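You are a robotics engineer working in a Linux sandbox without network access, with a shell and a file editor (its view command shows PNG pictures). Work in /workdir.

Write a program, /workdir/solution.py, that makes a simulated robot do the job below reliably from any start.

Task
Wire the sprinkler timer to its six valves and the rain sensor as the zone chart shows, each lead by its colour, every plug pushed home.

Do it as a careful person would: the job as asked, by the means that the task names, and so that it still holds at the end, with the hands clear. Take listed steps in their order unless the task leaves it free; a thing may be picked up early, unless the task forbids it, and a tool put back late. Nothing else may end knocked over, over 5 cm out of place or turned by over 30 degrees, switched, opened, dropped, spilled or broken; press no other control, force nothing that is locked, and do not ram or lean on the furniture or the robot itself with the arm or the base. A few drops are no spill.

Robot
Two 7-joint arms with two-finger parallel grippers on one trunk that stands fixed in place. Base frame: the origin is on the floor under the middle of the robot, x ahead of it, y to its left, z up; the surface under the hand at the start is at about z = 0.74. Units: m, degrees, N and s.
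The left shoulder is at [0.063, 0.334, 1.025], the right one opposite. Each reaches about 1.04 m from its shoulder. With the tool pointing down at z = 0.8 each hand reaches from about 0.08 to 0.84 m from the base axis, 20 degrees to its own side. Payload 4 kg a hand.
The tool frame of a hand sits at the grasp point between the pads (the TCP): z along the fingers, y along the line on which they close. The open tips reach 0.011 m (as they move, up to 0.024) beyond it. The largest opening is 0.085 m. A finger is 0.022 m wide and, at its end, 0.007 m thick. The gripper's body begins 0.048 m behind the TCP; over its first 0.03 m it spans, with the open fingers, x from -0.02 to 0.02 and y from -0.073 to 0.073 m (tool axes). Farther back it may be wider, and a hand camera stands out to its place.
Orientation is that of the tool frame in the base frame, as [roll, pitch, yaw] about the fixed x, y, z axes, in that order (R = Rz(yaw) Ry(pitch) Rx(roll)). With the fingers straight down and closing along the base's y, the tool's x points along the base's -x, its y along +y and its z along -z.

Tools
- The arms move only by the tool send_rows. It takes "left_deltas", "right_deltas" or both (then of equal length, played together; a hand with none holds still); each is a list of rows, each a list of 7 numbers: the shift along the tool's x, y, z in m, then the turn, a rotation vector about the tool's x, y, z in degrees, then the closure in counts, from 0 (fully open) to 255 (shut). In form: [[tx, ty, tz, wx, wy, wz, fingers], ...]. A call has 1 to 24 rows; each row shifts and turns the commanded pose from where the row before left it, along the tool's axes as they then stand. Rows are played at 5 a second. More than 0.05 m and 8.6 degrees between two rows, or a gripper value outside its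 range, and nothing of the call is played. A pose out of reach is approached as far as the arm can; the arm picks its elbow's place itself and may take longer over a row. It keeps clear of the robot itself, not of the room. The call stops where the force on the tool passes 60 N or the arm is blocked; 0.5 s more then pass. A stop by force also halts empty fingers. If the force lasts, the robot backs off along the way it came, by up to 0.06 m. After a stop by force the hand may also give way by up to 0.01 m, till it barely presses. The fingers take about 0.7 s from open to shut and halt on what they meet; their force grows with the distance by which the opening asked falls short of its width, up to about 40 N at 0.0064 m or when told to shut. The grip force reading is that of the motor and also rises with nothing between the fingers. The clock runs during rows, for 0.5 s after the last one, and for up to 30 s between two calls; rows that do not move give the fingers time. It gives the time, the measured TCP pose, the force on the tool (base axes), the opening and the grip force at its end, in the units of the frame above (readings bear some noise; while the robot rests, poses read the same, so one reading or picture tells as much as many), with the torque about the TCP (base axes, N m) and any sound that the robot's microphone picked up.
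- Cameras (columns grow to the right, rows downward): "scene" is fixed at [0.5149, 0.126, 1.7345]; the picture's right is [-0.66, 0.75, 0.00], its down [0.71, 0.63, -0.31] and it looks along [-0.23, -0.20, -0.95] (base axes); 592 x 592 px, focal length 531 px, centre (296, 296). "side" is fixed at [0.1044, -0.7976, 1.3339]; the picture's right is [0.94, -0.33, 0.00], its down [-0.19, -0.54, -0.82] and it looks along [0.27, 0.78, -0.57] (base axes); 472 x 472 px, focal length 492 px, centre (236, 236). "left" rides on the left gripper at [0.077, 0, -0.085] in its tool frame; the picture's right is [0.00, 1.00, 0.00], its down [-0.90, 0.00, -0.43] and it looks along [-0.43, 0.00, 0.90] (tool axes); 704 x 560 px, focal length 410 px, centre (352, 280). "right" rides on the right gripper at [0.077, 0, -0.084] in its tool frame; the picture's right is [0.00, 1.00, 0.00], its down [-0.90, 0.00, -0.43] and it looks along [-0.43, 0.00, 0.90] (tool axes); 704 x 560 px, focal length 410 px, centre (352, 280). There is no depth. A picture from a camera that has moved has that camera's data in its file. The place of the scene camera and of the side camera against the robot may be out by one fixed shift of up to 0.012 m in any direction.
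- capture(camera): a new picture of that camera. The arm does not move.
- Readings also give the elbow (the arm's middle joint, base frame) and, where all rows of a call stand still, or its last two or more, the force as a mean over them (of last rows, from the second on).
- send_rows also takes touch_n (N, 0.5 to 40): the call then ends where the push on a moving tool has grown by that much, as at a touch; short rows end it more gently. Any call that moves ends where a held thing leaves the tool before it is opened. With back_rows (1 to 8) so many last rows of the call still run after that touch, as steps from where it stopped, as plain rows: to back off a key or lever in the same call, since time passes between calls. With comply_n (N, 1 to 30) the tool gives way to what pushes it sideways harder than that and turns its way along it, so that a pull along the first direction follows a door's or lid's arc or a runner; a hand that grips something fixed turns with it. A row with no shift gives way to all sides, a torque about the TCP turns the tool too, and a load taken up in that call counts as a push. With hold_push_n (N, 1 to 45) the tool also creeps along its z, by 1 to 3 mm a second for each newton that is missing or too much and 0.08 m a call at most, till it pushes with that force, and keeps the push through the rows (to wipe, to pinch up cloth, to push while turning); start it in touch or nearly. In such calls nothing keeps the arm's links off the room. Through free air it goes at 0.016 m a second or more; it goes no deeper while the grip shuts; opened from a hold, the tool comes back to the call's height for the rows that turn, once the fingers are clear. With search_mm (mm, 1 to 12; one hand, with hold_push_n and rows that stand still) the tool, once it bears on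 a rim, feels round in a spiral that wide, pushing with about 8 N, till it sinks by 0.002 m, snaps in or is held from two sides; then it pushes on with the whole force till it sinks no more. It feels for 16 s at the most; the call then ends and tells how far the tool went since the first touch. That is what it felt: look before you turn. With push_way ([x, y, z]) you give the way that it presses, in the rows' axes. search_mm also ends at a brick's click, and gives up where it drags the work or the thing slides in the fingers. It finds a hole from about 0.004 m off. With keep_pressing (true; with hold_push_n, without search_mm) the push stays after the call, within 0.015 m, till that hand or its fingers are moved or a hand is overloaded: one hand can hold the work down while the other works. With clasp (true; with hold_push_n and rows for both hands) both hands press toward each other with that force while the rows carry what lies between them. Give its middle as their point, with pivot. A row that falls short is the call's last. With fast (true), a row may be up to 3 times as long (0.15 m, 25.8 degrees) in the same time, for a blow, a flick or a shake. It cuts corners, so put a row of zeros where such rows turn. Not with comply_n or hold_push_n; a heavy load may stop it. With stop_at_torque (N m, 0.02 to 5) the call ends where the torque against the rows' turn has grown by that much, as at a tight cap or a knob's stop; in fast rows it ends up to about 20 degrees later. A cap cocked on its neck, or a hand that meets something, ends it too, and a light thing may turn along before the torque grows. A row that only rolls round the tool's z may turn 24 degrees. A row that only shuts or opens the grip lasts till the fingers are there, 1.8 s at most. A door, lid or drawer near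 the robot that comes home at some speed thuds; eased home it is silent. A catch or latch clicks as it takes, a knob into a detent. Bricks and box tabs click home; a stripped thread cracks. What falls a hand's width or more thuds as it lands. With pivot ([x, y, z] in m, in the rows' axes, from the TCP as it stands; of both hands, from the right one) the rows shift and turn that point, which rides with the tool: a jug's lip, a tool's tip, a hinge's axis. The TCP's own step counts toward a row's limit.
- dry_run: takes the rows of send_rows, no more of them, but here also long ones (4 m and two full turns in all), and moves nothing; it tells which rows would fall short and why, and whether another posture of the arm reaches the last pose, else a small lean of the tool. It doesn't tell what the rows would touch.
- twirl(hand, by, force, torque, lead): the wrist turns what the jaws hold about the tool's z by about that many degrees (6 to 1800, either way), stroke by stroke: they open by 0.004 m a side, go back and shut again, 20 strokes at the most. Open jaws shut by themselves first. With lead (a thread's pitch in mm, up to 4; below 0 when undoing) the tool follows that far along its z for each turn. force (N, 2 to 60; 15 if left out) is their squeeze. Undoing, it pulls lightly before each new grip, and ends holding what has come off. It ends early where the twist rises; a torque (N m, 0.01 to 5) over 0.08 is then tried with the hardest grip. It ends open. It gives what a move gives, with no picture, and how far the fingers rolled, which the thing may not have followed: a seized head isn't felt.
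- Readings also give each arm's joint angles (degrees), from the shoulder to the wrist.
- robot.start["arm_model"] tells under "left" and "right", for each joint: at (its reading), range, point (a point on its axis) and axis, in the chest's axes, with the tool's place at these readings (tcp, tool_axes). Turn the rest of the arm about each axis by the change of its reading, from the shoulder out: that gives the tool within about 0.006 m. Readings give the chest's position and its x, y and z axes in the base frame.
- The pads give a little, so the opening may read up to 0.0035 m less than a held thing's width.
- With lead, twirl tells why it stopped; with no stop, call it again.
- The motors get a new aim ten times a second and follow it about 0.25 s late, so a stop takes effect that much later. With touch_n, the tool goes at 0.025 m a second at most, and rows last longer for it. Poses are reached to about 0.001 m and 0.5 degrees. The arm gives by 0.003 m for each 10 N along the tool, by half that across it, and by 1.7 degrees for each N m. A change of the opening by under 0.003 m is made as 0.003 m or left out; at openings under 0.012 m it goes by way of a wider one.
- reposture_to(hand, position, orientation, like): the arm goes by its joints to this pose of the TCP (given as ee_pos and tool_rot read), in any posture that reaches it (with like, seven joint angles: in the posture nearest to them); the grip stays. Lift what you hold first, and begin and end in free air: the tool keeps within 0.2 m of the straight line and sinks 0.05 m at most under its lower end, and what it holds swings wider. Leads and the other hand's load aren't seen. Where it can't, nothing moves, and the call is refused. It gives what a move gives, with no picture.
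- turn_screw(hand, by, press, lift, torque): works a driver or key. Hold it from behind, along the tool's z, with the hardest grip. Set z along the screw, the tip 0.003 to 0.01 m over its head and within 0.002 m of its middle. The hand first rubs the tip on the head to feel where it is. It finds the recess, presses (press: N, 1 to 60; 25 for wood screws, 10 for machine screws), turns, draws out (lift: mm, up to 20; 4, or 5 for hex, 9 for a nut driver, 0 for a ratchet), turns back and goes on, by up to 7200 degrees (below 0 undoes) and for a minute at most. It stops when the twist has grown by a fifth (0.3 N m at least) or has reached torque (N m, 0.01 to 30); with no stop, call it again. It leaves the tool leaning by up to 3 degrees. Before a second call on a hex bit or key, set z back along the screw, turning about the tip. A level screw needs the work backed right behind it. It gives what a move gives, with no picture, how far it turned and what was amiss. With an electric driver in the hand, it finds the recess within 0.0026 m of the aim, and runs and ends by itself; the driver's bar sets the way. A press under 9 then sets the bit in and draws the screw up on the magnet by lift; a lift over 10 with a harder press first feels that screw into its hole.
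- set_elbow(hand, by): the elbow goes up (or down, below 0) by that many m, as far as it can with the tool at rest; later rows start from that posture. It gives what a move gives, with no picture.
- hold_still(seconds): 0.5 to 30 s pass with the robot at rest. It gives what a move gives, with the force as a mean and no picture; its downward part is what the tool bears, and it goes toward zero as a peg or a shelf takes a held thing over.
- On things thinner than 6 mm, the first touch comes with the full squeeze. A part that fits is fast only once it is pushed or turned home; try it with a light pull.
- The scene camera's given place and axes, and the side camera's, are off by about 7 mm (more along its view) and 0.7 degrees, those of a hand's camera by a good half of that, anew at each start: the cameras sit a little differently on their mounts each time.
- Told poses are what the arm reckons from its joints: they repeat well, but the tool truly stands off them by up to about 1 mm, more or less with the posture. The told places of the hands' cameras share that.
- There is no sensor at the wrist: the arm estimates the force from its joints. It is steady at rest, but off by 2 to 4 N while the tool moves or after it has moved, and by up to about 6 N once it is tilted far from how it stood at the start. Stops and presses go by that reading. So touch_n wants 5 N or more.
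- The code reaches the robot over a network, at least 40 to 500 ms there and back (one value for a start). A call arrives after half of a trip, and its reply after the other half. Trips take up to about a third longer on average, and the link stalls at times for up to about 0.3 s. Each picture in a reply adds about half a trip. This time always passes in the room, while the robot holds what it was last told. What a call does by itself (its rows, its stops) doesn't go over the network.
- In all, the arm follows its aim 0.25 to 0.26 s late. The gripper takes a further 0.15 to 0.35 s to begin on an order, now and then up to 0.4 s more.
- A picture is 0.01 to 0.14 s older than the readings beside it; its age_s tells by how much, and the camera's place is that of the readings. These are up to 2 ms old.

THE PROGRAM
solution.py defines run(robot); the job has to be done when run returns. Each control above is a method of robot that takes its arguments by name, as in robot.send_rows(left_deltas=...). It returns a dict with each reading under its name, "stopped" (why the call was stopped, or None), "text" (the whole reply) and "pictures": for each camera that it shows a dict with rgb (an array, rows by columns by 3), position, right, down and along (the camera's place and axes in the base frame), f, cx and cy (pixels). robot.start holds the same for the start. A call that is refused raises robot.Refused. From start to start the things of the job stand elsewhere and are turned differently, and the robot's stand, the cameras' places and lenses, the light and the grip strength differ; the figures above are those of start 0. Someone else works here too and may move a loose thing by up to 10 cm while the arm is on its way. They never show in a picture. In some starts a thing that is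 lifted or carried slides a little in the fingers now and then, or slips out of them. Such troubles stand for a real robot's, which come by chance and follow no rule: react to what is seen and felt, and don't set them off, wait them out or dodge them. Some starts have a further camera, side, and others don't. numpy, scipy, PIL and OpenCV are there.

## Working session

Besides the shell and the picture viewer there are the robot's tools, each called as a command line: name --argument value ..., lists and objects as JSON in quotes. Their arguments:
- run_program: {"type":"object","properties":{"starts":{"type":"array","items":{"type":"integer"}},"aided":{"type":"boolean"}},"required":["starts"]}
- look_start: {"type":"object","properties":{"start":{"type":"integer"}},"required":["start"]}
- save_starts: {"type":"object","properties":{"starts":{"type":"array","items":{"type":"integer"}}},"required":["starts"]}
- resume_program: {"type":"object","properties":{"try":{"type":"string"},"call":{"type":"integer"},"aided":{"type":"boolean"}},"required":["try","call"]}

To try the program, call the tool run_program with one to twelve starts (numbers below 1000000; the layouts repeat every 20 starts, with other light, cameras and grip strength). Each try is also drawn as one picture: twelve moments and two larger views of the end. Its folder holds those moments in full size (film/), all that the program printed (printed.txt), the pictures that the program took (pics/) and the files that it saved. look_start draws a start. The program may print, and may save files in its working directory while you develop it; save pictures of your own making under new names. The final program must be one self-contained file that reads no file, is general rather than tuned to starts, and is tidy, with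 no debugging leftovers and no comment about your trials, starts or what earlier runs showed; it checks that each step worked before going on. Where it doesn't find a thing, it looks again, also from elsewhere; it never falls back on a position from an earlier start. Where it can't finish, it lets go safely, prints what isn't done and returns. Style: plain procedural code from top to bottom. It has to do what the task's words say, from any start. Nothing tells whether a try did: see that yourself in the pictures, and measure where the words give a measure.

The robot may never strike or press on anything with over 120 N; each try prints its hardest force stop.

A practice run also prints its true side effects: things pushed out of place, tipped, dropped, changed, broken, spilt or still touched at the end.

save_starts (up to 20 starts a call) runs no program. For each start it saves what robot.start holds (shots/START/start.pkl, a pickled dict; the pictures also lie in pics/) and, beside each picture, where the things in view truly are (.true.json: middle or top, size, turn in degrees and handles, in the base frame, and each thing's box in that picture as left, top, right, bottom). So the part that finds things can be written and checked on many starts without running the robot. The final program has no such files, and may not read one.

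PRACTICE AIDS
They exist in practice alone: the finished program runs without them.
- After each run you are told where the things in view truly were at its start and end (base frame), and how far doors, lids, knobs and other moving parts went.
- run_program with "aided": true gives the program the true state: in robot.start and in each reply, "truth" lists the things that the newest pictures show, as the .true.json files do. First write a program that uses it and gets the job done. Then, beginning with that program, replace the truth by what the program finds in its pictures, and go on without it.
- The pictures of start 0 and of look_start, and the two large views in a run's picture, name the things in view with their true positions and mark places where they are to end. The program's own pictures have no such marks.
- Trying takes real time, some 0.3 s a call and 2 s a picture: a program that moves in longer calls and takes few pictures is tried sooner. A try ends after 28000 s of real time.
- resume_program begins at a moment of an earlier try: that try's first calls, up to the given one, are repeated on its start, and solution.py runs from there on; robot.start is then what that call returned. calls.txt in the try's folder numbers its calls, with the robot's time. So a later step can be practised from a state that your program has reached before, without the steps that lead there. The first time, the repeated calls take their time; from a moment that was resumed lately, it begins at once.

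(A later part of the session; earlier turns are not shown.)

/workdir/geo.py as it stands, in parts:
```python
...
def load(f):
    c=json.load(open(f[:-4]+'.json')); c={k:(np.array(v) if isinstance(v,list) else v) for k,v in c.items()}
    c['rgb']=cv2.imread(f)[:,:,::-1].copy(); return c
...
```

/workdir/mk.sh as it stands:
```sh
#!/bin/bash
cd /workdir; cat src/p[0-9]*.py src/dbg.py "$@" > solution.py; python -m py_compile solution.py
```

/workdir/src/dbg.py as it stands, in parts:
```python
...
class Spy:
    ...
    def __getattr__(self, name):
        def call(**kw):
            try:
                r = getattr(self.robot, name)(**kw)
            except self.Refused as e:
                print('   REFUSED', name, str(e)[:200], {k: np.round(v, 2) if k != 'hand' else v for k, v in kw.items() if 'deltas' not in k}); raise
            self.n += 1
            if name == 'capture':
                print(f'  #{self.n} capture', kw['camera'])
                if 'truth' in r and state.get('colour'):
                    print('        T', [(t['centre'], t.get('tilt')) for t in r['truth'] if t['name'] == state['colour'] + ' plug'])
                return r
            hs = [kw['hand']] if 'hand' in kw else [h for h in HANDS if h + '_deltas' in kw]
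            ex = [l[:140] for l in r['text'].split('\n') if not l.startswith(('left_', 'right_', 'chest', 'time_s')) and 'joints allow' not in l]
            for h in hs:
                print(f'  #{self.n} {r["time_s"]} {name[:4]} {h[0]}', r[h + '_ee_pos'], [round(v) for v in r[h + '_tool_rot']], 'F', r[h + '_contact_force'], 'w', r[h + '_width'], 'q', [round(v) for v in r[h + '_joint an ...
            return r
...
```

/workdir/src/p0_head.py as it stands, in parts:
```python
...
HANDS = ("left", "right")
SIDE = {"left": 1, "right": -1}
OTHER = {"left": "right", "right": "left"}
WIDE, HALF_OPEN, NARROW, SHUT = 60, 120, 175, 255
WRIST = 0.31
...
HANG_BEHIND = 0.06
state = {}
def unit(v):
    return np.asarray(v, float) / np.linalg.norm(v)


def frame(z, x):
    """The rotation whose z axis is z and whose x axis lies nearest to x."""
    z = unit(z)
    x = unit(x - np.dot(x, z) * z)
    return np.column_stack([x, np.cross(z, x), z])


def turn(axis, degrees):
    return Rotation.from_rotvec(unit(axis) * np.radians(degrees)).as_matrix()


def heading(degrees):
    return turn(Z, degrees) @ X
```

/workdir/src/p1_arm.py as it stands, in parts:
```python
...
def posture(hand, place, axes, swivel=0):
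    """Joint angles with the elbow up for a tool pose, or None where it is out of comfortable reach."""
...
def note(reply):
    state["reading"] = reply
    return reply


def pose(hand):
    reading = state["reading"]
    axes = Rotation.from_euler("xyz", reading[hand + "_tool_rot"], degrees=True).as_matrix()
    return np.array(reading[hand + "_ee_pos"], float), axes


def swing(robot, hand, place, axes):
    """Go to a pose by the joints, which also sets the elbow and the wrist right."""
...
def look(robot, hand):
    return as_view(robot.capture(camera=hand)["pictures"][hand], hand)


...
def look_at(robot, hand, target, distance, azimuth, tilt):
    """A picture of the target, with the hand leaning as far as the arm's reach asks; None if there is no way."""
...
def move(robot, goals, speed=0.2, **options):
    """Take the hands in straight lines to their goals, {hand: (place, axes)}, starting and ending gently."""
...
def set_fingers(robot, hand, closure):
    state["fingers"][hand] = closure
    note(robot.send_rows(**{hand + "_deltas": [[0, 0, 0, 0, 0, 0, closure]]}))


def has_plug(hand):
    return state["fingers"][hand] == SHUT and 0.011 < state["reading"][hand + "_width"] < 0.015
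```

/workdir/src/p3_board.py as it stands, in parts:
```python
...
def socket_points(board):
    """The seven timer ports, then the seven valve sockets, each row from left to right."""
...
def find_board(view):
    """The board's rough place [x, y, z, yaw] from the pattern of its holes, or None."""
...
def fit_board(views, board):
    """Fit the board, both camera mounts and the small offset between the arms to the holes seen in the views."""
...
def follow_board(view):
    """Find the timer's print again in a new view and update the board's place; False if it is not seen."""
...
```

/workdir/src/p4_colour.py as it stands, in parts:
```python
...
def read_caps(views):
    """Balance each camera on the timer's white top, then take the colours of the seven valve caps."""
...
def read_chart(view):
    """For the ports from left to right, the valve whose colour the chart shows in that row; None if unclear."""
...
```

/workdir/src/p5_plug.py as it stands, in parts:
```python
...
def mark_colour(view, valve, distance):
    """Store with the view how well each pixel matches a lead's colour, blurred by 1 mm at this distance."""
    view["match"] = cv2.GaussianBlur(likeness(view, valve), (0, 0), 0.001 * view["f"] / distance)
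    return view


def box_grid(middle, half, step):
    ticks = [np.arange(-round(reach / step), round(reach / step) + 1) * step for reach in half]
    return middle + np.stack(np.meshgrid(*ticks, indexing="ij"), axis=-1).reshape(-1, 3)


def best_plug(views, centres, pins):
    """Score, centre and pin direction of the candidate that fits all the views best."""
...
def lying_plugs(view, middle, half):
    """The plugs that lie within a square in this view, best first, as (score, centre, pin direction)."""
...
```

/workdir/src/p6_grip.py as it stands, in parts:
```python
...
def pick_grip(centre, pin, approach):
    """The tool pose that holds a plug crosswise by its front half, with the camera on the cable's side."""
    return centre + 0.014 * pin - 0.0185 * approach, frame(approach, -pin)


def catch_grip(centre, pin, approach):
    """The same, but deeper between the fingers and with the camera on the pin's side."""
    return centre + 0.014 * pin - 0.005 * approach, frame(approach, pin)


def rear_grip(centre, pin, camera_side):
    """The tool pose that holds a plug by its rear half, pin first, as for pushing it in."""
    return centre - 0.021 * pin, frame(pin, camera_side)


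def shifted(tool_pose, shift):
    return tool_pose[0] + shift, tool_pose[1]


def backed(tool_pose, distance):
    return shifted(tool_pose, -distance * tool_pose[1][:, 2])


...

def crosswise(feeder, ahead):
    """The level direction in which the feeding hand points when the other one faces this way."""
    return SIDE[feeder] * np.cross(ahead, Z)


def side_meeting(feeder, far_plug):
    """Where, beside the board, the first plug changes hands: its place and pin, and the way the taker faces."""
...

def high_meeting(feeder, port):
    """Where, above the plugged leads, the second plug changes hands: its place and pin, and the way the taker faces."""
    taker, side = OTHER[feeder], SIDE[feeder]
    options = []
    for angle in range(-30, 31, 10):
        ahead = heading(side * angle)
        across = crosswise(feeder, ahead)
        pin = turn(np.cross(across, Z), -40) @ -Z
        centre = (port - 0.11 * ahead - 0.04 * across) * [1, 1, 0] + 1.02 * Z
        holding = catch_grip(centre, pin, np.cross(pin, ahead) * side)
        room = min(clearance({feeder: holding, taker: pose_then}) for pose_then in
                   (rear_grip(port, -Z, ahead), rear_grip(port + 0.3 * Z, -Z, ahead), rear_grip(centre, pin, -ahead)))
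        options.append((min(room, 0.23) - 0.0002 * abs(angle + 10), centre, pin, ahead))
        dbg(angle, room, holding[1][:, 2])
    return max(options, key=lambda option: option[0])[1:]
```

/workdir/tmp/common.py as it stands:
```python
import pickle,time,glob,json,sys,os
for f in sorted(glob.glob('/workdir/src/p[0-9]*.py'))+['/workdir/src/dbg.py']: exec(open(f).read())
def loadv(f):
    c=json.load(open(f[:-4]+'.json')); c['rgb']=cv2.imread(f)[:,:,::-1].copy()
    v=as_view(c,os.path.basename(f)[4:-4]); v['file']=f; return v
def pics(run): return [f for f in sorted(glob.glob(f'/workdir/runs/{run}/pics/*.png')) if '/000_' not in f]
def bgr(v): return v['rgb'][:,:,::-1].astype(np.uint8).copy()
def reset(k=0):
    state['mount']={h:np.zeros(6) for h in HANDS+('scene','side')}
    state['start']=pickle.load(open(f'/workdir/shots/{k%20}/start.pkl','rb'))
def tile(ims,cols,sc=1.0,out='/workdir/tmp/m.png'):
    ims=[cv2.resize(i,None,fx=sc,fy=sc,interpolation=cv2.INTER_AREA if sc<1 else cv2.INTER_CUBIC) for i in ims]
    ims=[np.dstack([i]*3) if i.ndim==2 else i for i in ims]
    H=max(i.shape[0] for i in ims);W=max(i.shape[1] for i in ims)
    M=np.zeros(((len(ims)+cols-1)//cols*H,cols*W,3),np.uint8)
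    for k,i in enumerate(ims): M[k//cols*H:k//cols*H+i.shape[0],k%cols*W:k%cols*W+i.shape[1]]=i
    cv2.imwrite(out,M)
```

```bash
cd /workdir; python - <<'E'
s=open('src/p6_grip.py').read()
s=s[:s.index('def high_meeting')]+'''def high_meeting(feeder, port):
    """The same for the second plug: above the plugged leads, leaning so that both hands come from above."""
    ahead = heading(-15 * SIDE[feeder])
    across = crosswise(feeder, ahead)
    centre = (port - 0.11 * ahead - 0.04 * across) * [1, 1, 0] + 1.02 * Z
    return centre, turn(np.cross(Z, across), 40) @ -Z, ahead

'''
s=s.replace('''def crosswise(feeder, ahead):
    """The level direction in which the feeding hand points when the other one faces this way."""
    return SIDE[feeder] * np.cross(ahead, Z)
''','''def crosswise(feeder, ahead, pin=-Z):
    """The direction in which the feeding hand points when the other one faces this way."""
    return SIDE[feeder] * unit(np.cross(pin, ahead))
''')
open('src/p6_grip.py','w').write(s)
E
cat > src/p7_steps.py <<'E'

# ---------------------------------------------------------------- the steps for one lead

def rise(robot, hand, height, speed=0.15):
    place, axes = pose(hand)
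    return place[2] > height - 0.01 or move(robot, {hand: (np.append(place[:2], height), axes)}, speed)


def park(robot, hand):
    rise(robot, hand, 1.03)
    rest = np.array([0.42, 0.36 * SIDE[hand], 1.08])
    return np.linalg.norm(pose(hand)[0] - rest) < 0.01 or swing(robot, hand, rest, frame(-Z, X))


def seat_of(lead, end):
    """Where the middle of a plug is when it is home in the lead's port or valve."""
    return socket_points(state["board"][lead["taker"]])[lead[end]] + 0.012 * Z


def pick(robot, lead):
    feeder, taker, side = lead["feeder"], lead["taker"], SIDE[lead["feeder"]]
    board = state["board"][feeder]
    park(robot, taker)
    swing(robot, feeder, np.array([board[0], board[1] + 0.30 * side, 1.0]), frame(-Z, side * Y))
    set_fingers(robot, feeder, NARROW)
    view = mark_colour(look(robot, feeder), lead["colour"], 0.35)
    plugs = lying_plugs(view, np.array([board[0], board[1] + 0.33 * side, board[2] + 0.0155]), 0.22)
    dbg("PLUGS", plugs)
    plugs.sort(key=lambda plug: plug[1][0])
    _, centre, pin = plugs[0]
    lead["meeting"] = side_meeting(feeder, plugs[-1][1])
    grip = pick_grip(centre, pin, -Z)
    move(robot, {feeder: shifted(grip, 0.12 * Z + 0.07 * side * np.cross(Z, pin))})
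    swing(robot, taker, *shifted(rear_grip(*lead["meeting"]), -0.24 * side * Y + 0.14 * Z))
    views = [mark_colour(look(robot, feeder), lead["colour"], 0.22)]
    move(robot, {feeder: shifted(grip, 0.07 * Z)})
    views.append(mark_colour(look(robot, feeder), lead["colour"], 0.2))
    score, near, pin = lying_plugs(views[1], centre, 0.012)[0]
    score2, centre2, pin2 = best_plug(views, box_grid(near, (0.005, 0.008, 0.012), 0.001),
                                      [turn(Z, angle) @ pin for angle in (-3, 0, 3)])
    dbg("NEAR", score, near, pin, (near - centre) * 1000, "STEREO", score2, (centre2 - near) * 1000)
    grip = pick_grip(near, pin, -Z)
    move(robot, {feeder: shifted(grip, 0.018 * Z)})
    move(robot, {feeder: grip}, 0.03, touch_n=14)
    dbg("TOUCH", (pose(feeder)[0] - grip[0]) * 1000)
    set_fingers(robot, feeder, SHUT)
    move(robot, {feeder: shifted(pose(feeder), 0.125 * Z - 0.02 * pin)}, 0.12)
    look(robot, feeder)
    return has_plug(feeder)


def hand_over(robot, lead, centre, pin, ahead):
    feeder, taker = lead["feeder"], lead["taker"]
    grip = shifted(rear_grip(centre, pin, ahead), (state["board"][taker] - state["board"][feeder])[:3])
    state["fingers"][taker] = 100
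    move(robot, {taker: backed(grip, 0.06)})
    look(robot, taker)
    move(robot, {taker: grip}, 0.06)
    set_fingers(robot, taker, SHUT)
    dbg("   forceA", state["reading"][feeder + "_contact_force"], "rel", (pose(feeder)[0] - pose(taker)[0]) @ pose(taker)[1] * 1000)
    if not has_plug(taker):
        return False
    set_fingers(robot, feeder, NARROW)
    move(robot, {feeder: backed(pose(feeder), 0.11)}, 0.12)
    look(robot, feeder)
    look(robot, taker)
    return has_plug(taker)


def first_handover(robot, lead):
    centre, pin, ahead = lead["meeting"]
    move(robot, {lead["feeder"]: pick_grip(centre, pin, crosswise(lead["feeder"], ahead))}, 0.12)
    look(robot, lead["feeder"])
    move(robot, {lead["taker"]: shifted(backed(rear_grip(centre, pin, ahead), 0.06), 0.09 * Z)})
    return hand_over(robot, lead, centre, pin, ahead)


def catch(robot, lead):
    feeder, taker = lead["feeder"], lead["taker"]
    centre, pin, ahead = lead["meeting"]
    across, holding = crosswise(feeder, ahead), rear_grip(centre, pin, ahead)
    guess = centre - HANG_BEHIND * ahead - 0.011 * Z
    state["fingers"][feeder] = 0
    move(robot, {feeder: shifted(backed(catch_grip(guess, -Z, across), 0.11), 0.075 * Z)})
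    move(robot, {taker: shifted(holding, 0.125 * Z)}, 0.06)
    look(robot, feeder)
    move(robot, {taker: shifted(holding, 0.168 * Z)}, 0.005)
    move(robot, {taker: shifted(holding, 0.28 * Z)}, 0.05)
    view = mark_colour(look(robot, feeder), lead["colour"], 0.2)
    pins = [unit(lean * ahead - Z) for lean in (-0.15, -0.07, 0, 0.07, 0.15)]
    score, found, _ = best_plug([view], guess + box_grid(0, (0.05, 0, 0.025), 0.001) @ frame(Z, ahead).T, pins)
    dbg("DANGLE", score, "guess", guess, "across", across, None if found is None else (found - guess) @ frame(Z, ahead) * 1000)
    found = guess if score < 0.75 else found
    grip = catch_grip(found, -Z, across)
    move(robot, {feeder: backed(grip, 0.06)}, 0.1)
    look(robot, feeder)
    move(robot, {feeder: grip}, 0.08)
    set_fingers(robot, feeder, SHUT)
    look(robot, feeder)
    return has_plug(feeder)


def insert(robot, lead, end, ahead):
    taker = lead["taker"]
    still = [0, 0, 0, 0, 0, 0, SHUT]
    for attempt in range(2):
        home = rear_grip(seat_of(lead, end), -Z, ahead)
        move(robot, {taker: shifted(home, 0.052 * Z)}, 0.1)
        look(robot, taker)
        move(robot, {taker: shifted(home, 0.018 * Z)}, 0.06)
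        reply = note(robot.send_rows(**{taker + "_deltas": [still] * 3}, hold_push_n=40, search_mm=5))
        dbg("SEAT", attempt, (pose(taker)[0] - home[0]) * 1000, "snap" in reply["text"], reply[lead["feeder"] + "_contact_force"])
        if "snap" not in reply["text"] and -0.004 < (pose(taker)[0] - home[0])[2] < 0.013:
            reply = note(robot.send_rows(**{taker + "_deltas": [still] * 8}, hold_push_n=45))
            dbg("PUSH", attempt, (pose(taker)[0] - home[0]) * 1000, "snap" in reply["text"])
        if "snap" in reply["text"]:
            set_fingers(robot, taker, NARROW)
            move(robot, {taker: shifted(pose(taker), 0.04 * Z)}, 0.06)
            move(robot, {taker: (np.append(home[0][:2], 1.0), home[1])}, 0.15)
            return True
        look(robot, taker)
        move(robot, {taker: shifted(pose(taker), 0.04 * Z)}, 0.06)
    return False


def plug_port(robot, lead):
    feeder, taker = lead["feeder"], lead["taker"]
    seat = seat_of(lead, "port")
    centre, pin, ahead = lead["high"] = high_meeting(feeder, seat)
    holding = catch_grip(centre, pin, crosswise(feeder, ahead, pin))
    caught = pose(feeder)[0]
    move(robot, {feeder: (np.append(caught[:2], holding[0][2]), turn(pose(feeder)[1][:, 1], 40) @ pose(feeder)[1])}, 0.1)
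    move(robot, {taker: rear_grip(seat + 0.24 * Z, turn(np.cross(ahead, Z), 10) @ -Z, ahead),
                 feeder: shifted(holding, -0.02 * ahead)}, 0.1)
    follow_board(look(robot, taker))
    move(robot, {taker: rear_grip(seat + 0.11 * Z, -Z, ahead), feeder: holding}, 0.1)
    return insert(robot, lead, "port", ahead)


def second_handover(robot, lead):
    centre, pin, ahead = lead["high"]
    taker, across = lead["taker"], crosswise(lead["feeder"], ahead)
    move(robot, {taker: rear_grip(seat_of(lead, "port") + 0.06 * across + 0.3 * Z, pin - Z, ahead)})
    follow_board(look(robot, taker))
    move(robot, {taker: backed(rear_grip(centre, pin, ahead), 0.11)})
    return hand_over(robot, lead, centre, pin, ahead)


def plug_valve(robot, lead):
    feeder, taker = lead["feeder"], lead["taker"]
    move(robot, {feeder: shifted(pose(feeder), 0.14 * SIDE[feeder] * Y)})
    ahead = heading(state["board"][taker][3])
    move(robot, {taker: rear_grip(seat_of(lead, "valve") + 0.17 * Z, -Z, ahead)}, 0.1)
    return insert(robot, lead, "valve", ahead)

E
cat > src/t_run.py <<'E'

def survey(robot):
    park(robot,'right')
    v=look_at(robot,'left',np.array([0.43,-0.04,0.80]),0.42,180,25)
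    b=find_board(v); print('BOARD',b)
    c=np.array([b[0],b[1],0.80])
    chart=look_at(robot,'left',c+0.26*X+0.05*Z,0.42,180,50)
    vs=[v]+[look_at(robot,'left',c,0.31,az,25) for az in (-90,0,90)]
    park(robot,'left')
    vs+=[look_at(robot,'right',c,0.31,az,25) for az in (-90,0,90)]
    print(fit_board(vs+[chart],b),state['board'],state['mount'])
    read_caps(vs)
    state['face']=(vs[2],state['board']['left'])
    state['chart']=read_chart(chart); print(state['chart'])


def run(robot):
    robot=Spy(robot)
    state.update(start=robot.start, reading=robot.start, mount={h:np.zeros(6) for h in HANDS},fingers={h:0 for h in HANDS})
    survey(robot)
    park(robot,'right')
    for A,valve in (('right',5),('right',1),('right',4),('left',3),('left',6),('left',0),('left',2)):
        lead=dict(feeder=A,taker=OTHER[A],colour=valve,valve=7+valve,port=state['chart'].index(valve))
        state['colour']=['red','green','yellow','blue','orange','purple','white'][valve]
        print('==== LEAD',state['colour'])
        if not all(print('-- ',step.__name__) or step(robot,lead) for step in (pick,first_handover,catch,plug_port,second_handover,plug_valve)):
            print('FAILED'); break
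        move(robot,{lead['taker']:(np.array([state['board'][A][0]+0.035,state['board'][A][1],1.03]),pose(lead['taker'])[1])})
        look(robot,lead['taker'])
    for h in HANDS: park(robot,h)
    print((' '*100+'\n')*40)
E
python - <<'E'
s=open('/workdir/src/dbg.py').read()
s=s.replace("""                    print('        T', [(t['centre'], t.get('tilt')) for t in r['truth'] if t['name'] == state['colour'] + ' plug'])
""","""                    ts = [t for t in r['truth'] if t['name'] == state['colour'] + ' plug']
                    rel = [(h[0], np.round((t['centre'] - pose(h)[0]) @ pose(h)[1] * 1000).tolist()) for t in ts for h in HANDS if state['fingers'][h] == SHUT and np.linalg.norm(t['centre'] - pose(h)[0]) < 0.05]
                    print('        T', [(t['centre'], t.get('tilt')) for t in ts], 'INHAND', rel)
""")
open('/workdir/src/dbg.py','w').write(s)
E
cat > tmp/t11.py <<'E'
exec(open('/workdir/tmp/common.py').read())
L=pickle.load(open('/workdir/tmp/layouts.pkl','rb'))
reset(0)
for A in HANDS:
    c,pin,f=high_meeting(A,np.array([0.5,0,0.8])); print(A,c,pin,f,crosswise(A,f),crosswise(A,f,pin))
    g=catch_grip(c,-Z,crosswise(A,f)); print((turn(g[1][:,1],40)@g[1])[:,2])
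_d=dbg
for k in range(20):
    P=[np.array(p) for n,s in L[k].items() if 'plug' in n for p in s]
    ys=[p[1] for p in P]; yb=(max(ys)+min(ys))/2
    if max(ys)-min(ys)<0.3: print(k,'one side'); continue
    state['board']={h:np.array([0.4,yb,0.74,0]) for h in HANDS}
    out=[]
    for n,s in L[k].items():
        if 'plug' in n and len(s)==2:
            far=np.array(max(s)); A='left' if far[1]>yb else 'right'
            log=[]
            dbg=lambda *a: log.append(a)
            m=side_meeting(A,far)
            if m is None: out.append(n[:3]+' NONE'); continue
            q=posture(A,*pick_grip(m[0],m[1],crosswise(A,m[2]))); q0=posture(A,*pick_grip(np.array(min(s)),-SIDE[A]*Y,-Z))
            out.append(f'{n[:3]} {log[0][1]:.1f}/{log[0][2]} q7 {q0[6]:.0f}>{q[6]:.0f}')
    print(k,round(yb,2),' | '.join(out))
E
python tmp/t11.py
```

```text
left [0.4041 0.0671 1.02  ] [ 0.1664  0.6209 -0.766 ] [ 0.9659 -0.2588  0.    ] [-0.2588 -0.9659  0.    ] [-0.1983 -0.7399 -0.6428]
[-0.1983 -0.7399 -0.6428]
right [ 0.4041 -0.0671  1.02  ] [ 0.1664 -0.6209 -0.766 ] [0.9659 0.2588 0.    ] [-0.2588  0.9659 -0.    ] [-0.1983  0.7399 -0.6428]
[-0.1983  0.7399 -0.6428]
0 -0.1 ora 0.2/35 q7 -92>-122 | yel 0.0/0 q7 -130>-124 | red 0.0/-5 q7 -123>-138 | whi 0.0/-5 q7 -118>-149 | gre 0.0/25 q7 -92>-136Traceback (most recent call last):
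  File "/workdir/tmp/t11.py", line 22, in <module>
    out.append(f'{n[:3]} {log[0][1]:.1f}/{log[0][2]} q7 {q0[6]:.0f}>{q[6]:.0f}')
                                                         ~~^^^
TypeError: 'NoneType' object is not subscriptable
```

```bash
cd /workdir; cat > tmp/t11.py <<'E'
exec(open('/workdir/tmp/common.py').read())
L=pickle.load(open('/workdir/tmp/layouts.pkl','rb'))
for k in range(20):
    reset(k)
    P=[np.array(p) for n,s in L[k].items() if 'plug' in n for p in s]
    ys=[p[1] for p in P]; yb=(max(ys)+min(ys))/2
    if max(ys)-min(ys)<0.3: print(k,'one side',P); continue
    state['board']={h:np.array([0.4,yb,0.74,0]) for h in HANDS}
    out=[]
    for n,s in sorted(L[k].items()):
        if 'plug' in n and len(s)==2 and n[:3] in ('yel','ora','blu','pur','red'):
            far=np.array(max(s)); A='left' if far[1]>yb else 'right'
            log=[]
            dbg=lambda *a: log.append(a)
            m=side_meeting(A,far)
            if m is None: out.append(n[:3]+' NONE'); continue
            g=pick_grip(np.array(min(s)),-SIDE[A]*Y,-Z)
            d=np.linalg.norm(g[0]+WRIST*Z-state['start']['arm_model'][A]['point'][1]-state['start']['chest position'])
            q=posture(A,*pick_grip(m[0],m[1],crosswise(A,m[2]))); q0=posture(A,*g)
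            out.append(f'{n[:3]} {min(s)[:2]} d{d:.2f} {log[0][1]:.1f}/{log[0][2]} q7 {np.nan if q0 is None else q0[6]:.0f}>{q[6]:.0f}')
    print(k,round(yb,2),np.round(state['start']['chest position'],3),' | '.join(out))
E
python tmp/t11.py
```

```text
0 -0.1 [-0.    -0.     1.025] ora (0.342, -0.331) d0.29 0.2/35 q7 -92>-122 | red (0.369, 0.138) d0.38 0.0/-5 q7 -123>-138 | yel (0.301, 0.138) d0.32 0.0/0 q7 -130>-124
1 -0.09 [ 0.    -0.     1.025] ora (0.271, -0.339) d0.22 0.7/30 q7 nan>-127 | red (0.327, 0.149) d0.34 0.0/0 q7 -126>-128 | yel (0.259, 0.154) d0.28 0.4/5 q7 -133>-123
2 -0.15 [-0.    -0.     1.025] ora (0.282, -0.389) d0.23 0.6/40 q7 nan>-125 | red (0.32, 0.092) d0.37 0.0/-10 q7 -134>-133 | yel (0.252, 0.088) d0.33 0.1/-10 q7 -143>-124
3 -0.14 [0.    0.    1.025] ora (0.294, -0.385) d0.24 0.5/40 q7 nan>-124 | red (0.302, 0.098) d0.35 0.0/-10 q7 -135>-130 | yel (0.234, 0.097) d0.31 0.3/-5 q7 -145>-123
4 0.01 [0.    0.    1.025] ora (0.279, -0.241) d0.25 0.6/15 q7 nan>-127 | red (0.324, 0.247) d0.29 0.2/20 q7 -110>-122 | yel (0.256, 0.251) d0.23 0.6/20 q7 nan>-123
5 -0.14 [0.    0.    1.025] ora (0.329, -0.375) d0.28 0.4/40 q7 -84>-125 | red (0.35, 0.086) d0.39 0.0/-10 q7 -132>-138 | yel (0.282, 0.088) d0.35 0.0/-10 q7 -139>-127
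6 -0.05 [ 0.    -0.     1.025] ora (0.295, -0.291) d0.25 0.6/25 q7 nan>-125 | red (0.318, 0.197) d0.30 0.2/10 q7 -119>-125 | yel (0.25, 0.197) d0.25 0.5/10 q7 nan>-124
7 -0.04 [-0.    -0.     1.025] ora (0.334, -0.277) d0.29 0.2/25 q7 -104>-123 | red (0.368, 0.197) d0.35 0.0/10 q7 -115>-130 | yel (0.3, 0.197) d0.29 0.3/10 q7 -121>-125
8 0.01 [-0.    -0.     1.025] ora (0.334, -0.227) d0.31 0.2/15 q7 -113>-126 | red (0.366, 0.249) d0.33 0.0/20 q7 -107>-126 | yel (0.298, 0.253) d0.26 0.5/20 q7 -111>-124
9 -0.14 [0.    0.    1.025] ora (0.286, -0.376) d0.24 0.5/40 q7 nan>-123 | red (0.308, 0.1) d0.35 0.0/-10 q7 -134>-131 | yel (0.24, 0.096) d0.31 0.3/-5 q7 -144>-124
10 -0.08 [ 0.    -0.     1.025] ora (0.317, -0.302) d0.27 0.4/30 q7 -99>-123 | red (0.349, 0.149) d0.35 0.0/0 q7 -124>-132 | yel (0.281, 0.15) d0.30 0.3/5 q7 -131>-123
11 -0.03 [0.    0.    1.025] ora (0.391, -0.264) d0.35 0.0/20 q7 -103>-131 | red (0.41, 0.199) d0.38 0.0/5 q7 -112>-140 | yel (0.342, 0.2) d0.32 0.0/10 q7 -117>-126
12 0.01 [ 0.    -0.     1.025] ora (0.344, -0.228) d0.32 0.1/15 q7 -112>-126 | red (0.361, 0.256) d0.32 0.0/20 q7 -106>-126 | yel (0.293, 0.257) d0.26 0.5/20 q7 -110>-124
13 -0.14 [-0.    -0.     1.025] ora (0.28, -0.367) d0.23 0.6/40 q7 nan>-123 | red (0.308, 0.093) d0.36 0.0/-10 q7 -135>-131 | yel (0.24, 0.092) d0.32 0.1/-10 q7 -144>-123
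14 -0.05 [ 0.    -0.     1.025] ora (0.344, -0.291) d0.30 0.3/25 q7 -100>-126 | red (0.368, 0.197) d0.35 0.0/10 q7 -115>-130 | yel (0.3, 0.197) d0.29 0.3/10 q7 -121>-124
15 -0.13 [ 0.    -0.     1.025] ora (0.276, -0.37) d0.22 0.6/40 q7 nan>-123 | red (0.32, 0.107) d0.36 0.0/-10 q7 -132>-133 | yel (0.252, 0.111) d0.31 0.2/-5 q7 -140>-123
16 0.06 [0.    0.    1.025] ora (0.334, -0.174) d0.33 0.0/5 q7 -122>-127 | red (0.368, 0.297) d0.32 0.0/30 q7 -98>-124 | yel (0.3, 0.297) d0.25 0.6/25 q7 nan>-127
17 -0.03 [ 0.    -0.     1.025] ora (0.28, -0.272) d0.23 0.6/25 q7 nan>-123 | red (0.318, 0.205) d0.30 0.3/10 q7 -118>-127 | yel (0.25, 0.208) d0.24 0.6/15 q7 nan>-123
18 0.01 [-0.     0.     1.025] ora (0.275, -0.224) d0.26 0.6/15 q7 nan>-126 | red (0.306, 0.241) d0.27 0.4/20 q7 -113>-123 | yel (0.238, 0.242) d0.22 0.7/20 q7 nan>-124
19 -0.14 [-0.    -0.     1.025] ora (0.261, -0.375) d0.21 0.6/40 q7 nan>-123 | red (0.305, 0.097) d0.35 0.0/-10 q7 -135>-131 | yel (0.237, 0.096) d0.31 0.1/-10 q7 -144>-122
```

```bash
cd /workdir; python - <<'E'
s=open('src/p6_grip.py').read()
s=s.replace('''def crosswise(''','''def lying_grip(hand, centre, pin):
    """The least lean with which a hand reaches a lying plug, and the tool pose; the pose is None if there is none."""
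    outward = centre - state["start"]["arm_model"][hand]["point"][1]
    for lean in sorted(range(-18, 19, 3), key=abs):
        grip = pick_grip(centre + 0.0003 * abs(lean) * Z, pin, turn(np.cross(Z, outward), lean) @ -Z)
        if posture(hand, *grip) is not None:
            return abs(lean), grip
    return 90, None


def crosswise(''')
open('src/p6_grip.py','w').write(s)
s=open('src/p7_steps.py').read()
s=s.replace("plugs.sort(key=lambda plug: plug[1][0])","plugs.sort(key=lambda plug: lying_grip(feeder, *plug[1:])[0] + plug[1][0])")
s=s.replace("grip = pick_grip(centre, pin, -Z)","lean, grip = lying_grip(feeder, centre, pin)\n    dbg('LEAN', lean)").replace("grip = pick_grip(near, pin, -Z)","lean, grip = lying_grip(feeder, near, pin)")
open('src/p7_steps.py','w').write(s)
E
./mk.sh src/t_run.py
```

```text
(no output)
```

run_program --starts '[39,36,22,38]' --aided true

```text
start 39: the program ran to its end; ended at 976 s after 520 calls; force stops 0; side effects: none; picture: runs/013_start39/film.png
truly, at the start (base frame, m): orange lead middle [0.272, -0.476, 0.752]; orange plug middle [0.261, -0.375, 0.755], turned -165.0 degrees; orange plug middle [0.297, -0.377, 0.755], turned -58.0 degrees; yellow lead middle [0.253, 0.196, 0.752]; yellow plug middle [0.237, 0.096, 0.755], turned -105.0 degrees; yellow plug middle [0.273, 0.096, 0.755], turned -65.0 degrees; red lead middle [0.321, 0.198, 0.752]; red plug middle [0.305, 0.097, 0.755], turned -48.0 degrees; red plug middle [0.341, 0.098, 0.755], turned -81.0 degrees; white lead middle [0.388, 0.2, 0.752]; white plug middle [0.373, 0.099, 0.755], turned -71.0 degrees; white plug middle [0.409, 0.1, 0.755], turned -29.0 degrees; green lead middle [0.34, -0.48, 0.752]; green plug middle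 [0.329, -0.379, 0.755], turned -81.0 degrees; green plug middle [0.365, -0.382, 0.755], turned -2.0 degrees; blue lead middle [0.457, 0.201, 0.752]
truly, at the end (base frame, m): orange lead middle [0.378, -0.135, 0.84]; orange plug middle [0.345, -0.194, 0.83], turned 88.0 degrees; orange plug middle [0.454, -0.078, 0.802], turned 106.0 degrees; yellow lead middle [0.39, -0.171, 0.902]; yellow plug middle [0.453, -0.186, 0.802], turned 75.0 degrees; yellow plug middle [0.346, -0.102, 0.831], turned 89.0 degrees; red lead middle [0.376, -0.099, 0.854]; red plug middle [0.454, -0.114, 0.802], turned 75.0 degrees; red plug middle [0.347, -0.014, 0.83], turned 89.0 degrees; white lead middle [0.411, -0.305, 0.899]; white plug middle [0.452, -0.258, 0.802], turned 75.0 degrees; white plug middle [0.343, -0.283, 0.83], turned 90.0 degrees; green lead middle [0.391, 0.006, 0.864]; green plug middle [0.455, -0.042, 0.802], turned 103.0 degrees; green plug middle [0.346, -0.058, 0.83], turned 90.0 degrees; blue lead middle [0.389, -0.217, 0.9]

start 36: the program ran to its end; ended at 1027 s after 523 calls; force stops 0; side effects: none; picture: runs/013_start36/film.png
truly, at the start (base frame, m): orange lead middle [0.363, -0.272, 0.752]; orange plug middle [0.334, -0.174, 0.755], turned -155.0 degrees; orange plug middle [0.369, -0.17, 0.755], turned -48.0 degrees; yellow lead middle [0.318, 0.397, 0.752]; yellow plug middle [0.3, 0.297, 0.755], turned -106.0 degrees; yellow plug middle [0.336, 0.297, 0.755], turned -66.0 degrees; red lead middle [0.386, 0.398, 0.752]; red plug middle [0.368, 0.297, 0.755], turned -49.0 degrees; red plug middle [0.404, 0.297, 0.755], turned -82.0 degrees; white lead middle [0.454, 0.398, 0.752]; white plug middle [0.436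, 0.297, 0.755], turned -72.0 degrees; white plug middle [0.472, 0.297, 0.755], turned -30.0 degrees; green lead middle [0.43, -0.264, 0.752]; green plug middle [0.401, -0.166, 0.755], turned -70.0 degrees; green plug middle [0.437, -0.162, 0.755], turned 8.0 degrees; blue lead middle [0.522, 0.398, 0.752]
truly, at the end (base frame, m): orange lead middle [0.435, 0.111, 0.851]; orange plug middle [0.522, 0.141, 0.802], turned 105.0 degrees; orange plug middle [0.407, 0.031, 0.831], turned 87.0 degrees; yellow lead middle [0.441, 0.079, 0.855]; yellow plug middle [0.413, 0.121, 0.83], turned 87.0 degrees; yellow plug middle [0.515, 0.033, 0.803], turned 76.0 degrees; red lead middle [0.442, 0.118, 0.866]; red plug middle [0.52, 0.105, 0.802], turned 75.0 degrees; red plug middle [0.418, 0.21, 0.83], turned 86.0 degrees; white lead middle [0.468, -0.085, 0.899]; white plug middle [0.511, -0.038, 0.802], turned 76.0 degrees; white plug middle [0.402, -0.059, 0.83], turned 87.0 degrees; green lead middle [0.465, 0.227, 0.867]; green plug middle [0.525, 0.177, 0.802], turned 103.0 degrees; green plug middle [0.415, 0.166, 0.83], turned 88.0 degrees; blue lead middle [0.436, -0.013, 0.878]

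start 22: the program ran to its end; ended at 1256 s after 539 calls; force stops 0; side effects: none; picture: runs/013_start22/film.png
truly, at the start (base frame, m): orange lead middle [0.304, -0.488, 0.752]; orange plug middle [0.282, -0.389, 0.755], turned -159.0 degrees; orange plug middle [0.318, -0.387, 0.755], turned -52.0 degrees; yellow lead middle [0.263, 0.189, 0.752]; yellow plug middle [0.252, 0.088, 0.755], turned -102.0 degrees; yellow plug middle [0.288, 0.09, 0.755], turned -62.0 degrees; red lead middle [0.331, 0.194, 0.752]; red plug middle [0.32, 0.092, 0.755], turned -46.0 degrees; red plug middle [0.356, 0.095, 0.755], turned -79.0 degrees; white lead middle [0.399, 0.199, 0.752]; white plug middle [0.388, 0.097, 0.755], turned -68.0 degrees; white plug middle [0.423, 0.099, 0.755], turned -26.0 degrees; green lead middle [0.372, -0.485, 0.752]; green plug middle [0.35, -0.386, 0.755], turned -74.0 degrees; green plug middle [0.386, -0.384, 0.755], turned 4.0 degrees; blue lead middle [0.467, 0.203, 0.752]
truly, at the end (base frame, m): orange lead middle [0.363, -0.125, 0.841]; orange plug middle [0.328, -0.181, 0.83], turned 83.0 degrees; orange plug middle [0.445, -0.072, 0.802], turned 106.0 degrees; yellow lead middle [0.359, -0.151, 0.868]; yellow plug middle [0.436, -0.18, 0.802], turned 75.0 degrees; yellow plug middle [0.335, -0.092, 0.831], turned 87.0 degrees; red lead middle [0.36, -0.082, 0.846]; red plug middle [0.442, -0.108, 0.803], turned 75.0 degrees; red plug middle [0.342, -0.001, 0.83], turned 86.0 degrees; white lead middle [0.389, -0.301, 0.897]; white plug middle [0.431, -0.252, 0.802], turned 77.0 degrees; white plug middle [0.321, -0.271, 0.833], turned 86.0 degrees; green lead middle [0.387, 0.016, 0.841]; green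 plug middle [0.447, -0.036, 0.803], turned 102.0 degrees; green plug middle [0.338, -0.046, 0.831], turned 87.0 degrees; blue lead middle [0.344, -0.218, 0.839]

start 38: the program ran to its end; ended at 1175 s after 521 calls; force stops 0; side effects: none; picture: runs/013_start38/film.png
truly, at the start (base frame, m): orange lead middle [0.292, -0.325, 0.752]; orange plug middle [0.275, -0.224, 0.755], turned -162.0 degrees; orange plug middle [0.311, -0.224, 0.755], turned -55.0 degrees; yellow lead middle [0.257, 0.342, 0.752]; yellow plug middle [0.238, 0.242, 0.755], turned -107.0 degrees; yellow plug middle [0.274, 0.242, 0.755], turned -67.0 degrees; red lead middle [0.326, 0.342, 0.752]; red plug middle [0.306, 0.241, 0.755], turned -50.0 degrees; red plug middle [0.342, 0.241, 0.755], turned -83.0 degrees; white lead middle [0.393, 0.341, 0.752]; white plug middle [0.374, 0.241, 0.755], turned -73.0 degrees; white plug middle [0.41, 0.24, 0.755], turned -31.0 degrees; green lead middle [0.36, -0.325, 0.752]; green plug middle [0.343, -0.224, 0.755], turned -77.0 degrees; green plug middle [0.379, -0.225, 0.755], turned 2.0 degrees; blue lead middle [0.462, 0.34, 0.752]
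truly, at the end (base frame, m): orange lead middle [0.329, 0.037, 0.84]; orange plug middle [0.412, 0.081, 0.802], turned 105.0 degrees; orange plug middle [0.312, -0.043, 0.834], turned 96.0 degrees; yellow lead middle [0.339, 0.011, 0.85]; yellow plug middle [0.306, 0.046, 0.83], turned 94.0 degrees; yellow plug middle [0.42, -0.027, 0.802], turned 75.0 degrees; red lead middle [0.348, 0.063, 0.901]; red plug middle [0.415, 0.045, 0.802], turned 75.0 degrees; red plug middle [0.3, 0.136, 0.83], turned 94.0 degrees; white lead middle [0.388, -0.148, 0.9]; white plug middle [0.425, -0.099, 0.802], turned 76.0 degrees; white plug middle [0.319, -0.133, 0.831], turned 95.0 degrees; green lead middle [0.343, 0.16, 0.85]; green plug middle [0.41, 0.117, 0.802], turned 104.0 degrees; green plug middle [0.303, 0.091, 0.83], turned 96.0 degrees; blue lead middle [0.342, -0.064, 0.861]
```

```bash
cd /workdir; for s in 39 36 22 38; do echo "## $s"; grep "====\|SEAT\|PUSH\|FAILED\|pop\|REFUSED" runs/013_start$s/printed.txt | cut -c1-100 | tr '\n' ';' | sed 's/==== LEAD/\n/g' | sed 's/  */ /g'; echo; done
```

```text
## 39

 purple;SEAT 0 [0.3709 0.1375 0.0002] True [-2.5, 2.7, 1.0];SEAT 0 [0.2783 0.1685 4.9002] True [-2.6, 2.6, 2.0];
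 green;SEAT 0 [ 0.5101 -0.0526 0.0002] True [-2.4, 1.6, 1.2];SEAT 0 [-0.2563 0.285 4.7002] True [-1.8, 1.4, 1.4];
 orange;SEAT 0 [1.097 0.3441 0.1002] True [-2.9, 1.6, 1.6];SEAT 0 [0.4696 0.2726 2.2002] True [-2.4, 3.1, 1.1];
 blue;SEAT 0 [ 1.7338 -2.895 -0.353 ] True [1.3, 2.0, -0.2];SEAT 0 [1.65 0.9508 3.047 ] True [2.6, -0.7, 0.2];
 white;SEAT 0 [ 1.4207 -1.1983 -0.553 ] True [1.9, 0.3, 0.2];SEAT 0 [-0.024 -1.1615 3.847 ] True [1.4, 0.7, -0.5];
 red;SEAT 0 [ 1.173 -0.8851 0.747 ] True [1.9, 1.2, 0.2];SEAT 0 [-0.3759 -0.7368 0.347 ] True [2.3, 0.7, 0.4];
 yellow;SEAT 0 [ 1.4468 -1.1917 2.347 ] True [1.1, 0.9, 0.5];SEAT 0 [-0.2586 0.0549 2.647 ] True [2.4, 1.2, 1.7];
## 36

 purple;SEAT 0 [-0.4118 -0.2355 -0.6878] True [0.2, -1.8, 0.4];SEAT 0 [ 2.0748 -0.7879 6.0122] True [1.0, -1.5, 0.5];
 green;SEAT 0 [0.2032 0.4655 5.5122] False [-0.9, -3.9, -0.6];PUSH 0 [ 0.8032 0.5655 -0.9878] True;SEAT 0 [ 0.6997 -0.153 1.5122] True [-0.1, -2.7, 0.7];
 orange;SEAT 0 [1.3982 0.1985 0.1122] True [1.1, -3.6, 0.6];SEAT 0 [ 0.331 -0.2042 4.7122] True [0.0, -3.9, 0.8];
 blue;SEAT 0 [-1.1845 -0.9988 0.8292] True [-0.3, -1.0, -0.9];SEAT 0 [0.3245 0.1501 5.7292] False [0.7, 1.0, -1.1];PUSH 0 [ 0.2245 0.2501 -6.2708] True;
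 white;SEAT 0 [ 0.0105 -0.1658 -0.1708] True [0.3, 0.2, -0.5];SEAT 0 [-0.3442 0.2989 4.5292] True [0.3, -0.3, -1.4];
 red;SEAT 0 [-0.6696 0.6021 0.8292] True [1.9, -1.5, -0.4];SEAT 0 [ 0.6932 0.9013 -0.5708] True [0.5, -0.3, -0.8];
 yellow;SEAT 0 [-1.7795 -0.7319 4.9292] False [-0.8, -0.9, -0.7];PUSH 0 [-1.3795 -0.2319 -1.7708] True;SEAT 0 [ 0.6807 0.7338 -0.1708] True [-0.1, -1.8, -0.3];
## 22

 purple;SEAT 0 [-0.3263 0.0278 1.8213] True [-1.7, -1.0, -1.1];SEAT 0 [0.5326 0.1526 7.7213] True [-1.0, 0.8, -1.1];
 green;SEAT 0 [-0.3864 0.2857 3.1213] True [-0.4, 0.1, -1.9];SEAT 0 [-2.001 -0.3174 2.3213] True [-1.2, -0.2, 0.2];
 orange;SEAT 0 [0.3003 0.3998 3.3213] True [-0.8, -0.2, -0.5];SEAT 0 [-2.6758 -0.8399 3.8213] False [-1.1, 0.3, -1.6];PUSH 0 [-2.7758 -1.2399 3.4213] False;SEAT 1 [-0.9758 -0.0399 1.3213] True [-0.3, 0.3, -1.1];
 blue;SEAT 0 [-1.5949 1.4482 5.1621] False [1.6, -1.4, 0.9];PUSH 0 [-1.5949 1.5482 -0.1379] True;SEAT 0 [1.2737 1.66 0.2621] True [2.0, -3.8, 0.8];
 white;SEAT 0 [-1.4081 1.2622 -1.4379] True [2.1, -0.7, 0.9];SEAT 0 [0.1989 1.1375 8.3621] False [1.1, -3.3, 2.2];PUSH 0 [0.5989 1.9375 5.2621] False;SEAT 1 [0.2989 1.3375 5.5621] True [2.7, -3.8, 0.0];
 red;SEAT 0 [-2.9551 0.4062 -0.7379] True [2.2, -3.2, 0.5];SEAT 0 [1.1485 1.4824 3.1621] True [2.0, -2.0, -0.2];
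 yellow;SEAT 0 [-0.0448 1.7899 0.3621] True [3.0, -1.2, 0.0];SEAT 0 [0.0834 0.8123 8.2621] False [3.6, -2.0, 0.8];PUSH 0 [0.0834 1.5123 3.1621] True;
## 38

 purple;SEAT 0 [-1.6107 -1.033 -1.3816] True [4.8, 2.3, -2.7];SEAT 0 [-0.2616 -0.8003 1.0184] True [3.2, 3.0, -1.8];
 green;SEAT 0 [-0.345 -0.6534 0.3184] True [2.9, 1.8, -1.7];SEAT 0 [ 0.089 -1.6305 1.8184] True [3.0, 2.2, -1.5];
 orange;SEAT 0 [-1.3323 -0.8826 5.2184] False [3.9, 2.9, -1.4];PUSH 0 [-1.0323 -0.6826 -0.5816] True;SEAT 0 [-0.3181 -2.4799 5.7184] True [3.5, 2.7, -2.3];
 blue;SEAT 0 [-2.2741 -0.0759 -1.9011] True [-0.2, 3.9, 3.0];SEAT 0 [-1.4766 0.0761 2.5989] True [-1.8, 2.3, 3.4];
 white;SEAT 0 [-1.7627 -0.1691 -1.0011] True [-1.9, 2.3, 3.9];SEAT 0 [ 1.2164 -0.6733 4.3989] True [-1.4, 1.0, 4.0];
 red;SEAT 0 [-0.0085 -0.0963 -1.0011] True [-2.9, 2.7, 1.9];SEAT 0 [-0.5695 -0.0744 -1.0011] True [-1.5, 2.3, 2.8];
 yellow;SEAT 0 [-1.2856 -0.2827 -0.7011] True [-2.4, 1.6, 4.1];SEAT 0 [-0.3409 -0.2074 -1.2011] True [-2.7, -0.4, 2.1];
```

```bash
cd /workdir; for s in 39 36 22 38; do echo "## $s"; grep "====\|DANGLE\|NEAR\|TOUCH\|LEAN" runs/013_start$s/printed.txt | sed 's/guess.*across \[[^]]*\]//; s/NEAR \([0-9.]*\) \[[^]]*\] \[[^]]*\]/NEAR \1/' | tr '\n' ';' | sed 's/==== LEAD/\n/g' | sed 's/\(\.[0-9][0-9]\)[0-9]*/\1/g; s/  */ /g'; echo; done; grep -h FOLLOW runs/013_start22/printed.txt | tr '\n' ';' | sed 's/  */ /g'
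```

```text
## 39

 purple;LEAN 0;NEAR 0.95 [-1. 0. 0.] STEREO 0.99 [ 0. 0. -1.];TOUCH [ 1.22 -0.29 0.24 ];DANGLE 0.41 [-4. -0. 18.];
 green;LEAN 0;NEAR 0.94 [0. 0. 0.] STEREO 0.98 [ 0. -1. 2.];TOUCH [ 0.52 -0.49 0.14 ];DANGLE 0.94 [-4. 0. 11.];
 orange;LEAN 3;NEAR 0.99 [-1. 1. 0.] STEREO 0.99 [ 0. -1. 1.];TOUCH [-0.13 -0.44 -0.02];DANGLE 0.99 [-10. -0. -11.];
 blue;LEAN 0;NEAR 0.96 [0. 0. 0.] STEREO 0.98 [0. 1. 0.];TOUCH [ 1.13 -0.31 0.10];DANGLE 0.89 [-4. 0. 3.];
 white;LEAN 0;NEAR 0.96 [0. 0. 0.] STEREO 0.96 [-1. 1. 2.];TOUCH [ 0.23 -0.21 0.80];DANGLE 0.52 [-23. -0. -13.];
 red;LEAN 0;NEAR 0.97 [1. 0. 0.] STEREO 0.99 [-1. 0. -1.];TOUCH [0.43 0.38 0.40];DANGLE 0.96 [-3. 0. -3.];
 yellow;LEAN 0;NEAR 0.99 [ 0. -1. 0.] STEREO 0.99 [ 0. 0. -1.];TOUCH [0.03 0.38 0.70];DANGLE 0.90 [0. 0. 6.];
## 36

 purple;LEAN 0;NEAR 0.97 [0. 0. 0.] STEREO 0.99 [ 0. -1. -1.];TOUCH [1.43 0.24 5.32];DANGLE 0.30 [-2. -0. 10.];
 green;LEAN 0;NEAR 0.94 [0. 0. 0.] STEREO 0.98 [0. 0. 1.];TOUCH [2.13 0.54 5.22];DANGLE 0.95 [-4. 0. 6.];
 orange;LEAN 0;NEAR 0.98 [-1. 1. 0.] STEREO 0.99 [ 1. -1. 1.];TOUCH [-0.26 0.04 0.02];DANGLE 0.94 [-8. -0. -5.];
 blue;LEAN 0;NEAR 0.98 [ 0. -1. 0.] STEREO 0.99 [0. 1. 0.];TOUCH [0.88 0.47 0.51];DANGLE 0.96 [0. 0. 1.];
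 white;LEAN 0;NEAR 0.95 [0. 0. 0.] STEREO 0.95 [0. 2. 4.];TOUCH [-0.01 -0.22 0.11];DANGLE 0.69 [-2. 0. -3.];
 red;LEAN 0;NEAR 0.99 [ 0. -2. 0.] STEREO 0.99 [0. 1. 0.];TOUCH [-0.01 0.37 0.81];DANGLE 0.97 [-1. 0. -3.];
 yellow;LEAN 0;NEAR 0.99 [ 0. -2. 0.] STEREO 0.99 [0. 1. 1.];TOUCH [0.58 0.07 0.31];DANGLE 0.96 [-11. -0. -2.];
## 22

 purple;LEAN 0;NEAR 0.97 [0. 1. 0.] STEREO 0.99 [ 0. -1. -1.];TOUCH [0.43 0.20 0.06];DANGLE 0.33 [10. -0. 15.];
 green;LEAN 0;NEAR 0.93 [1. 1. 0.] STEREO 0.98 [-1. -1. -1.];TOUCH [0.13 0.10 0.46];DANGLE 0.95 [3. 0. 6.];
 orange;LEAN 0;NEAR 0.99 [0. 1. 0.] STEREO 0.99 [ 0. -1. 1.];TOUCH [ 0.13 -0.29 0.56];DANGLE 0.98 [-14. 0. -12.];
 blue;LEAN 0;NEAR 0.95 [0. 0. 0.] STEREO 0.99 [0. 0. 1.];TOUCH [-0.08 0.27 0.32];DANGLE 0.95 [ 4. -0. 1.];
 white;LEAN 0;NEAR 0.92 [0. 0. 0.] STEREO 0.95 [0. 2. 4.];TOUCH [-0.58 -0.12 0.42];DANGLE 0.63 [ 7. -0. -22.];
 red;LEAN 0;NEAR 0.97 [ 0. -1. 0.] STEREO 0.99 [0. 1. 1.];TOUCH [ 0.11 -0.02 -0.47];DANGLE 0.96 [-4. 0. -4.];
 yellow;LEAN 0;NEAR 0.99 [0. 0. 0.] STEREO 0.99 [0. 0. 0.];TOUCH [-0.08 -0.52 0.32];DANGLE 0.93 [-2. -0. 6.];
## 38

 purple;LEAN 0;NEAR 0.97 [0. 1. 0.] STEREO 0.99 [ 0. 0. -1.];TOUCH [-0.13 0.22 -0.10];DANGLE 0.97 [ 3. 0. -1.];
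 green;LEAN 0;NEAR 0.97 [0. 0. 0.] STEREO 0.98 [0. 0. 0.];TOUCH [-0.03 -0.47 0.49];DANGLE 0.96 [ 2. -0. 8.];
 orange;LEAN 0;NEAR 0.99 [-1. 1. 0.] STEREO 0.99 [ 0. 0. -2.];TOUCH [0.20 0.29 0.82];DANGLE 0.95 [-1. 0. -2.];
 blue;LEAN 0;NEAR 0.98 [ 1. -2. 0.] STEREO 0.98 [0. 1. 0.];TOUCH [-0.24 -0.04 -0.08];DANGLE 0.94 [1. 0. 2.];
 white;LEAN 0;NEAR 0.96 [0. 0. 0.] STEREO 0.94 [-1. 0. 1.];TOUCH [-0.04 0.41 0.51];DANGLE 0.51 [-6. -0. 21.];
 red;LEAN 0;NEAR 0.97 [ 0. -2. 0.] STEREO 0.98 [ 0. 1. -1.];TOUCH [ 0.45 -0.18 -0.58];DANGLE 0.95 [-5. 0. -5.];
 yellow;LEAN 3;NEAR 0.94 [ 1. -1. 0.] STEREO 0.99 [0. 1. 1.];TOUCH [ 0.16 -0.09 0.44];DANGLE 0.90 [-14. -0. -4.];
FOLLOW 0.9645 [ 0. 0. 0. -0.];FOLLOW 0.8287 [-0.4988 0.0345 0. -0. ];FOLLOW 0.8751 [ 0. 0. 0. -0.];FOLLOW 0.7218 [ 0. 0. 0. -0.];FOLLOW 0.8291 [ 0. 0. 0. -0.];FOLLOW 0.6873 [ 0. 0. 0. -0.];FOLLOW 0.8482 [-0.0345 -0.4988 0. -0. ];FOLLOW 0.7734 [ 0. 0. 0. -0.2];FOLLOW 0.7974 [ 0. 0. 0. -0.2];FOLLOW 0.7328 [-0.4988 0.0345 0. -0. ];FOLLOW 0.732 [-1.0373 -0.4171 0. -0.7 ];FOLLOW 0.7201 [-1.0328 -0.3859 0. -0.5 ];FOLLOW 0.7089 [-1.5588 -0.898 0. -0.4 ];FOLLOW 0.6449 [ 0.0398 0.4984 0. -0.2 ];
```

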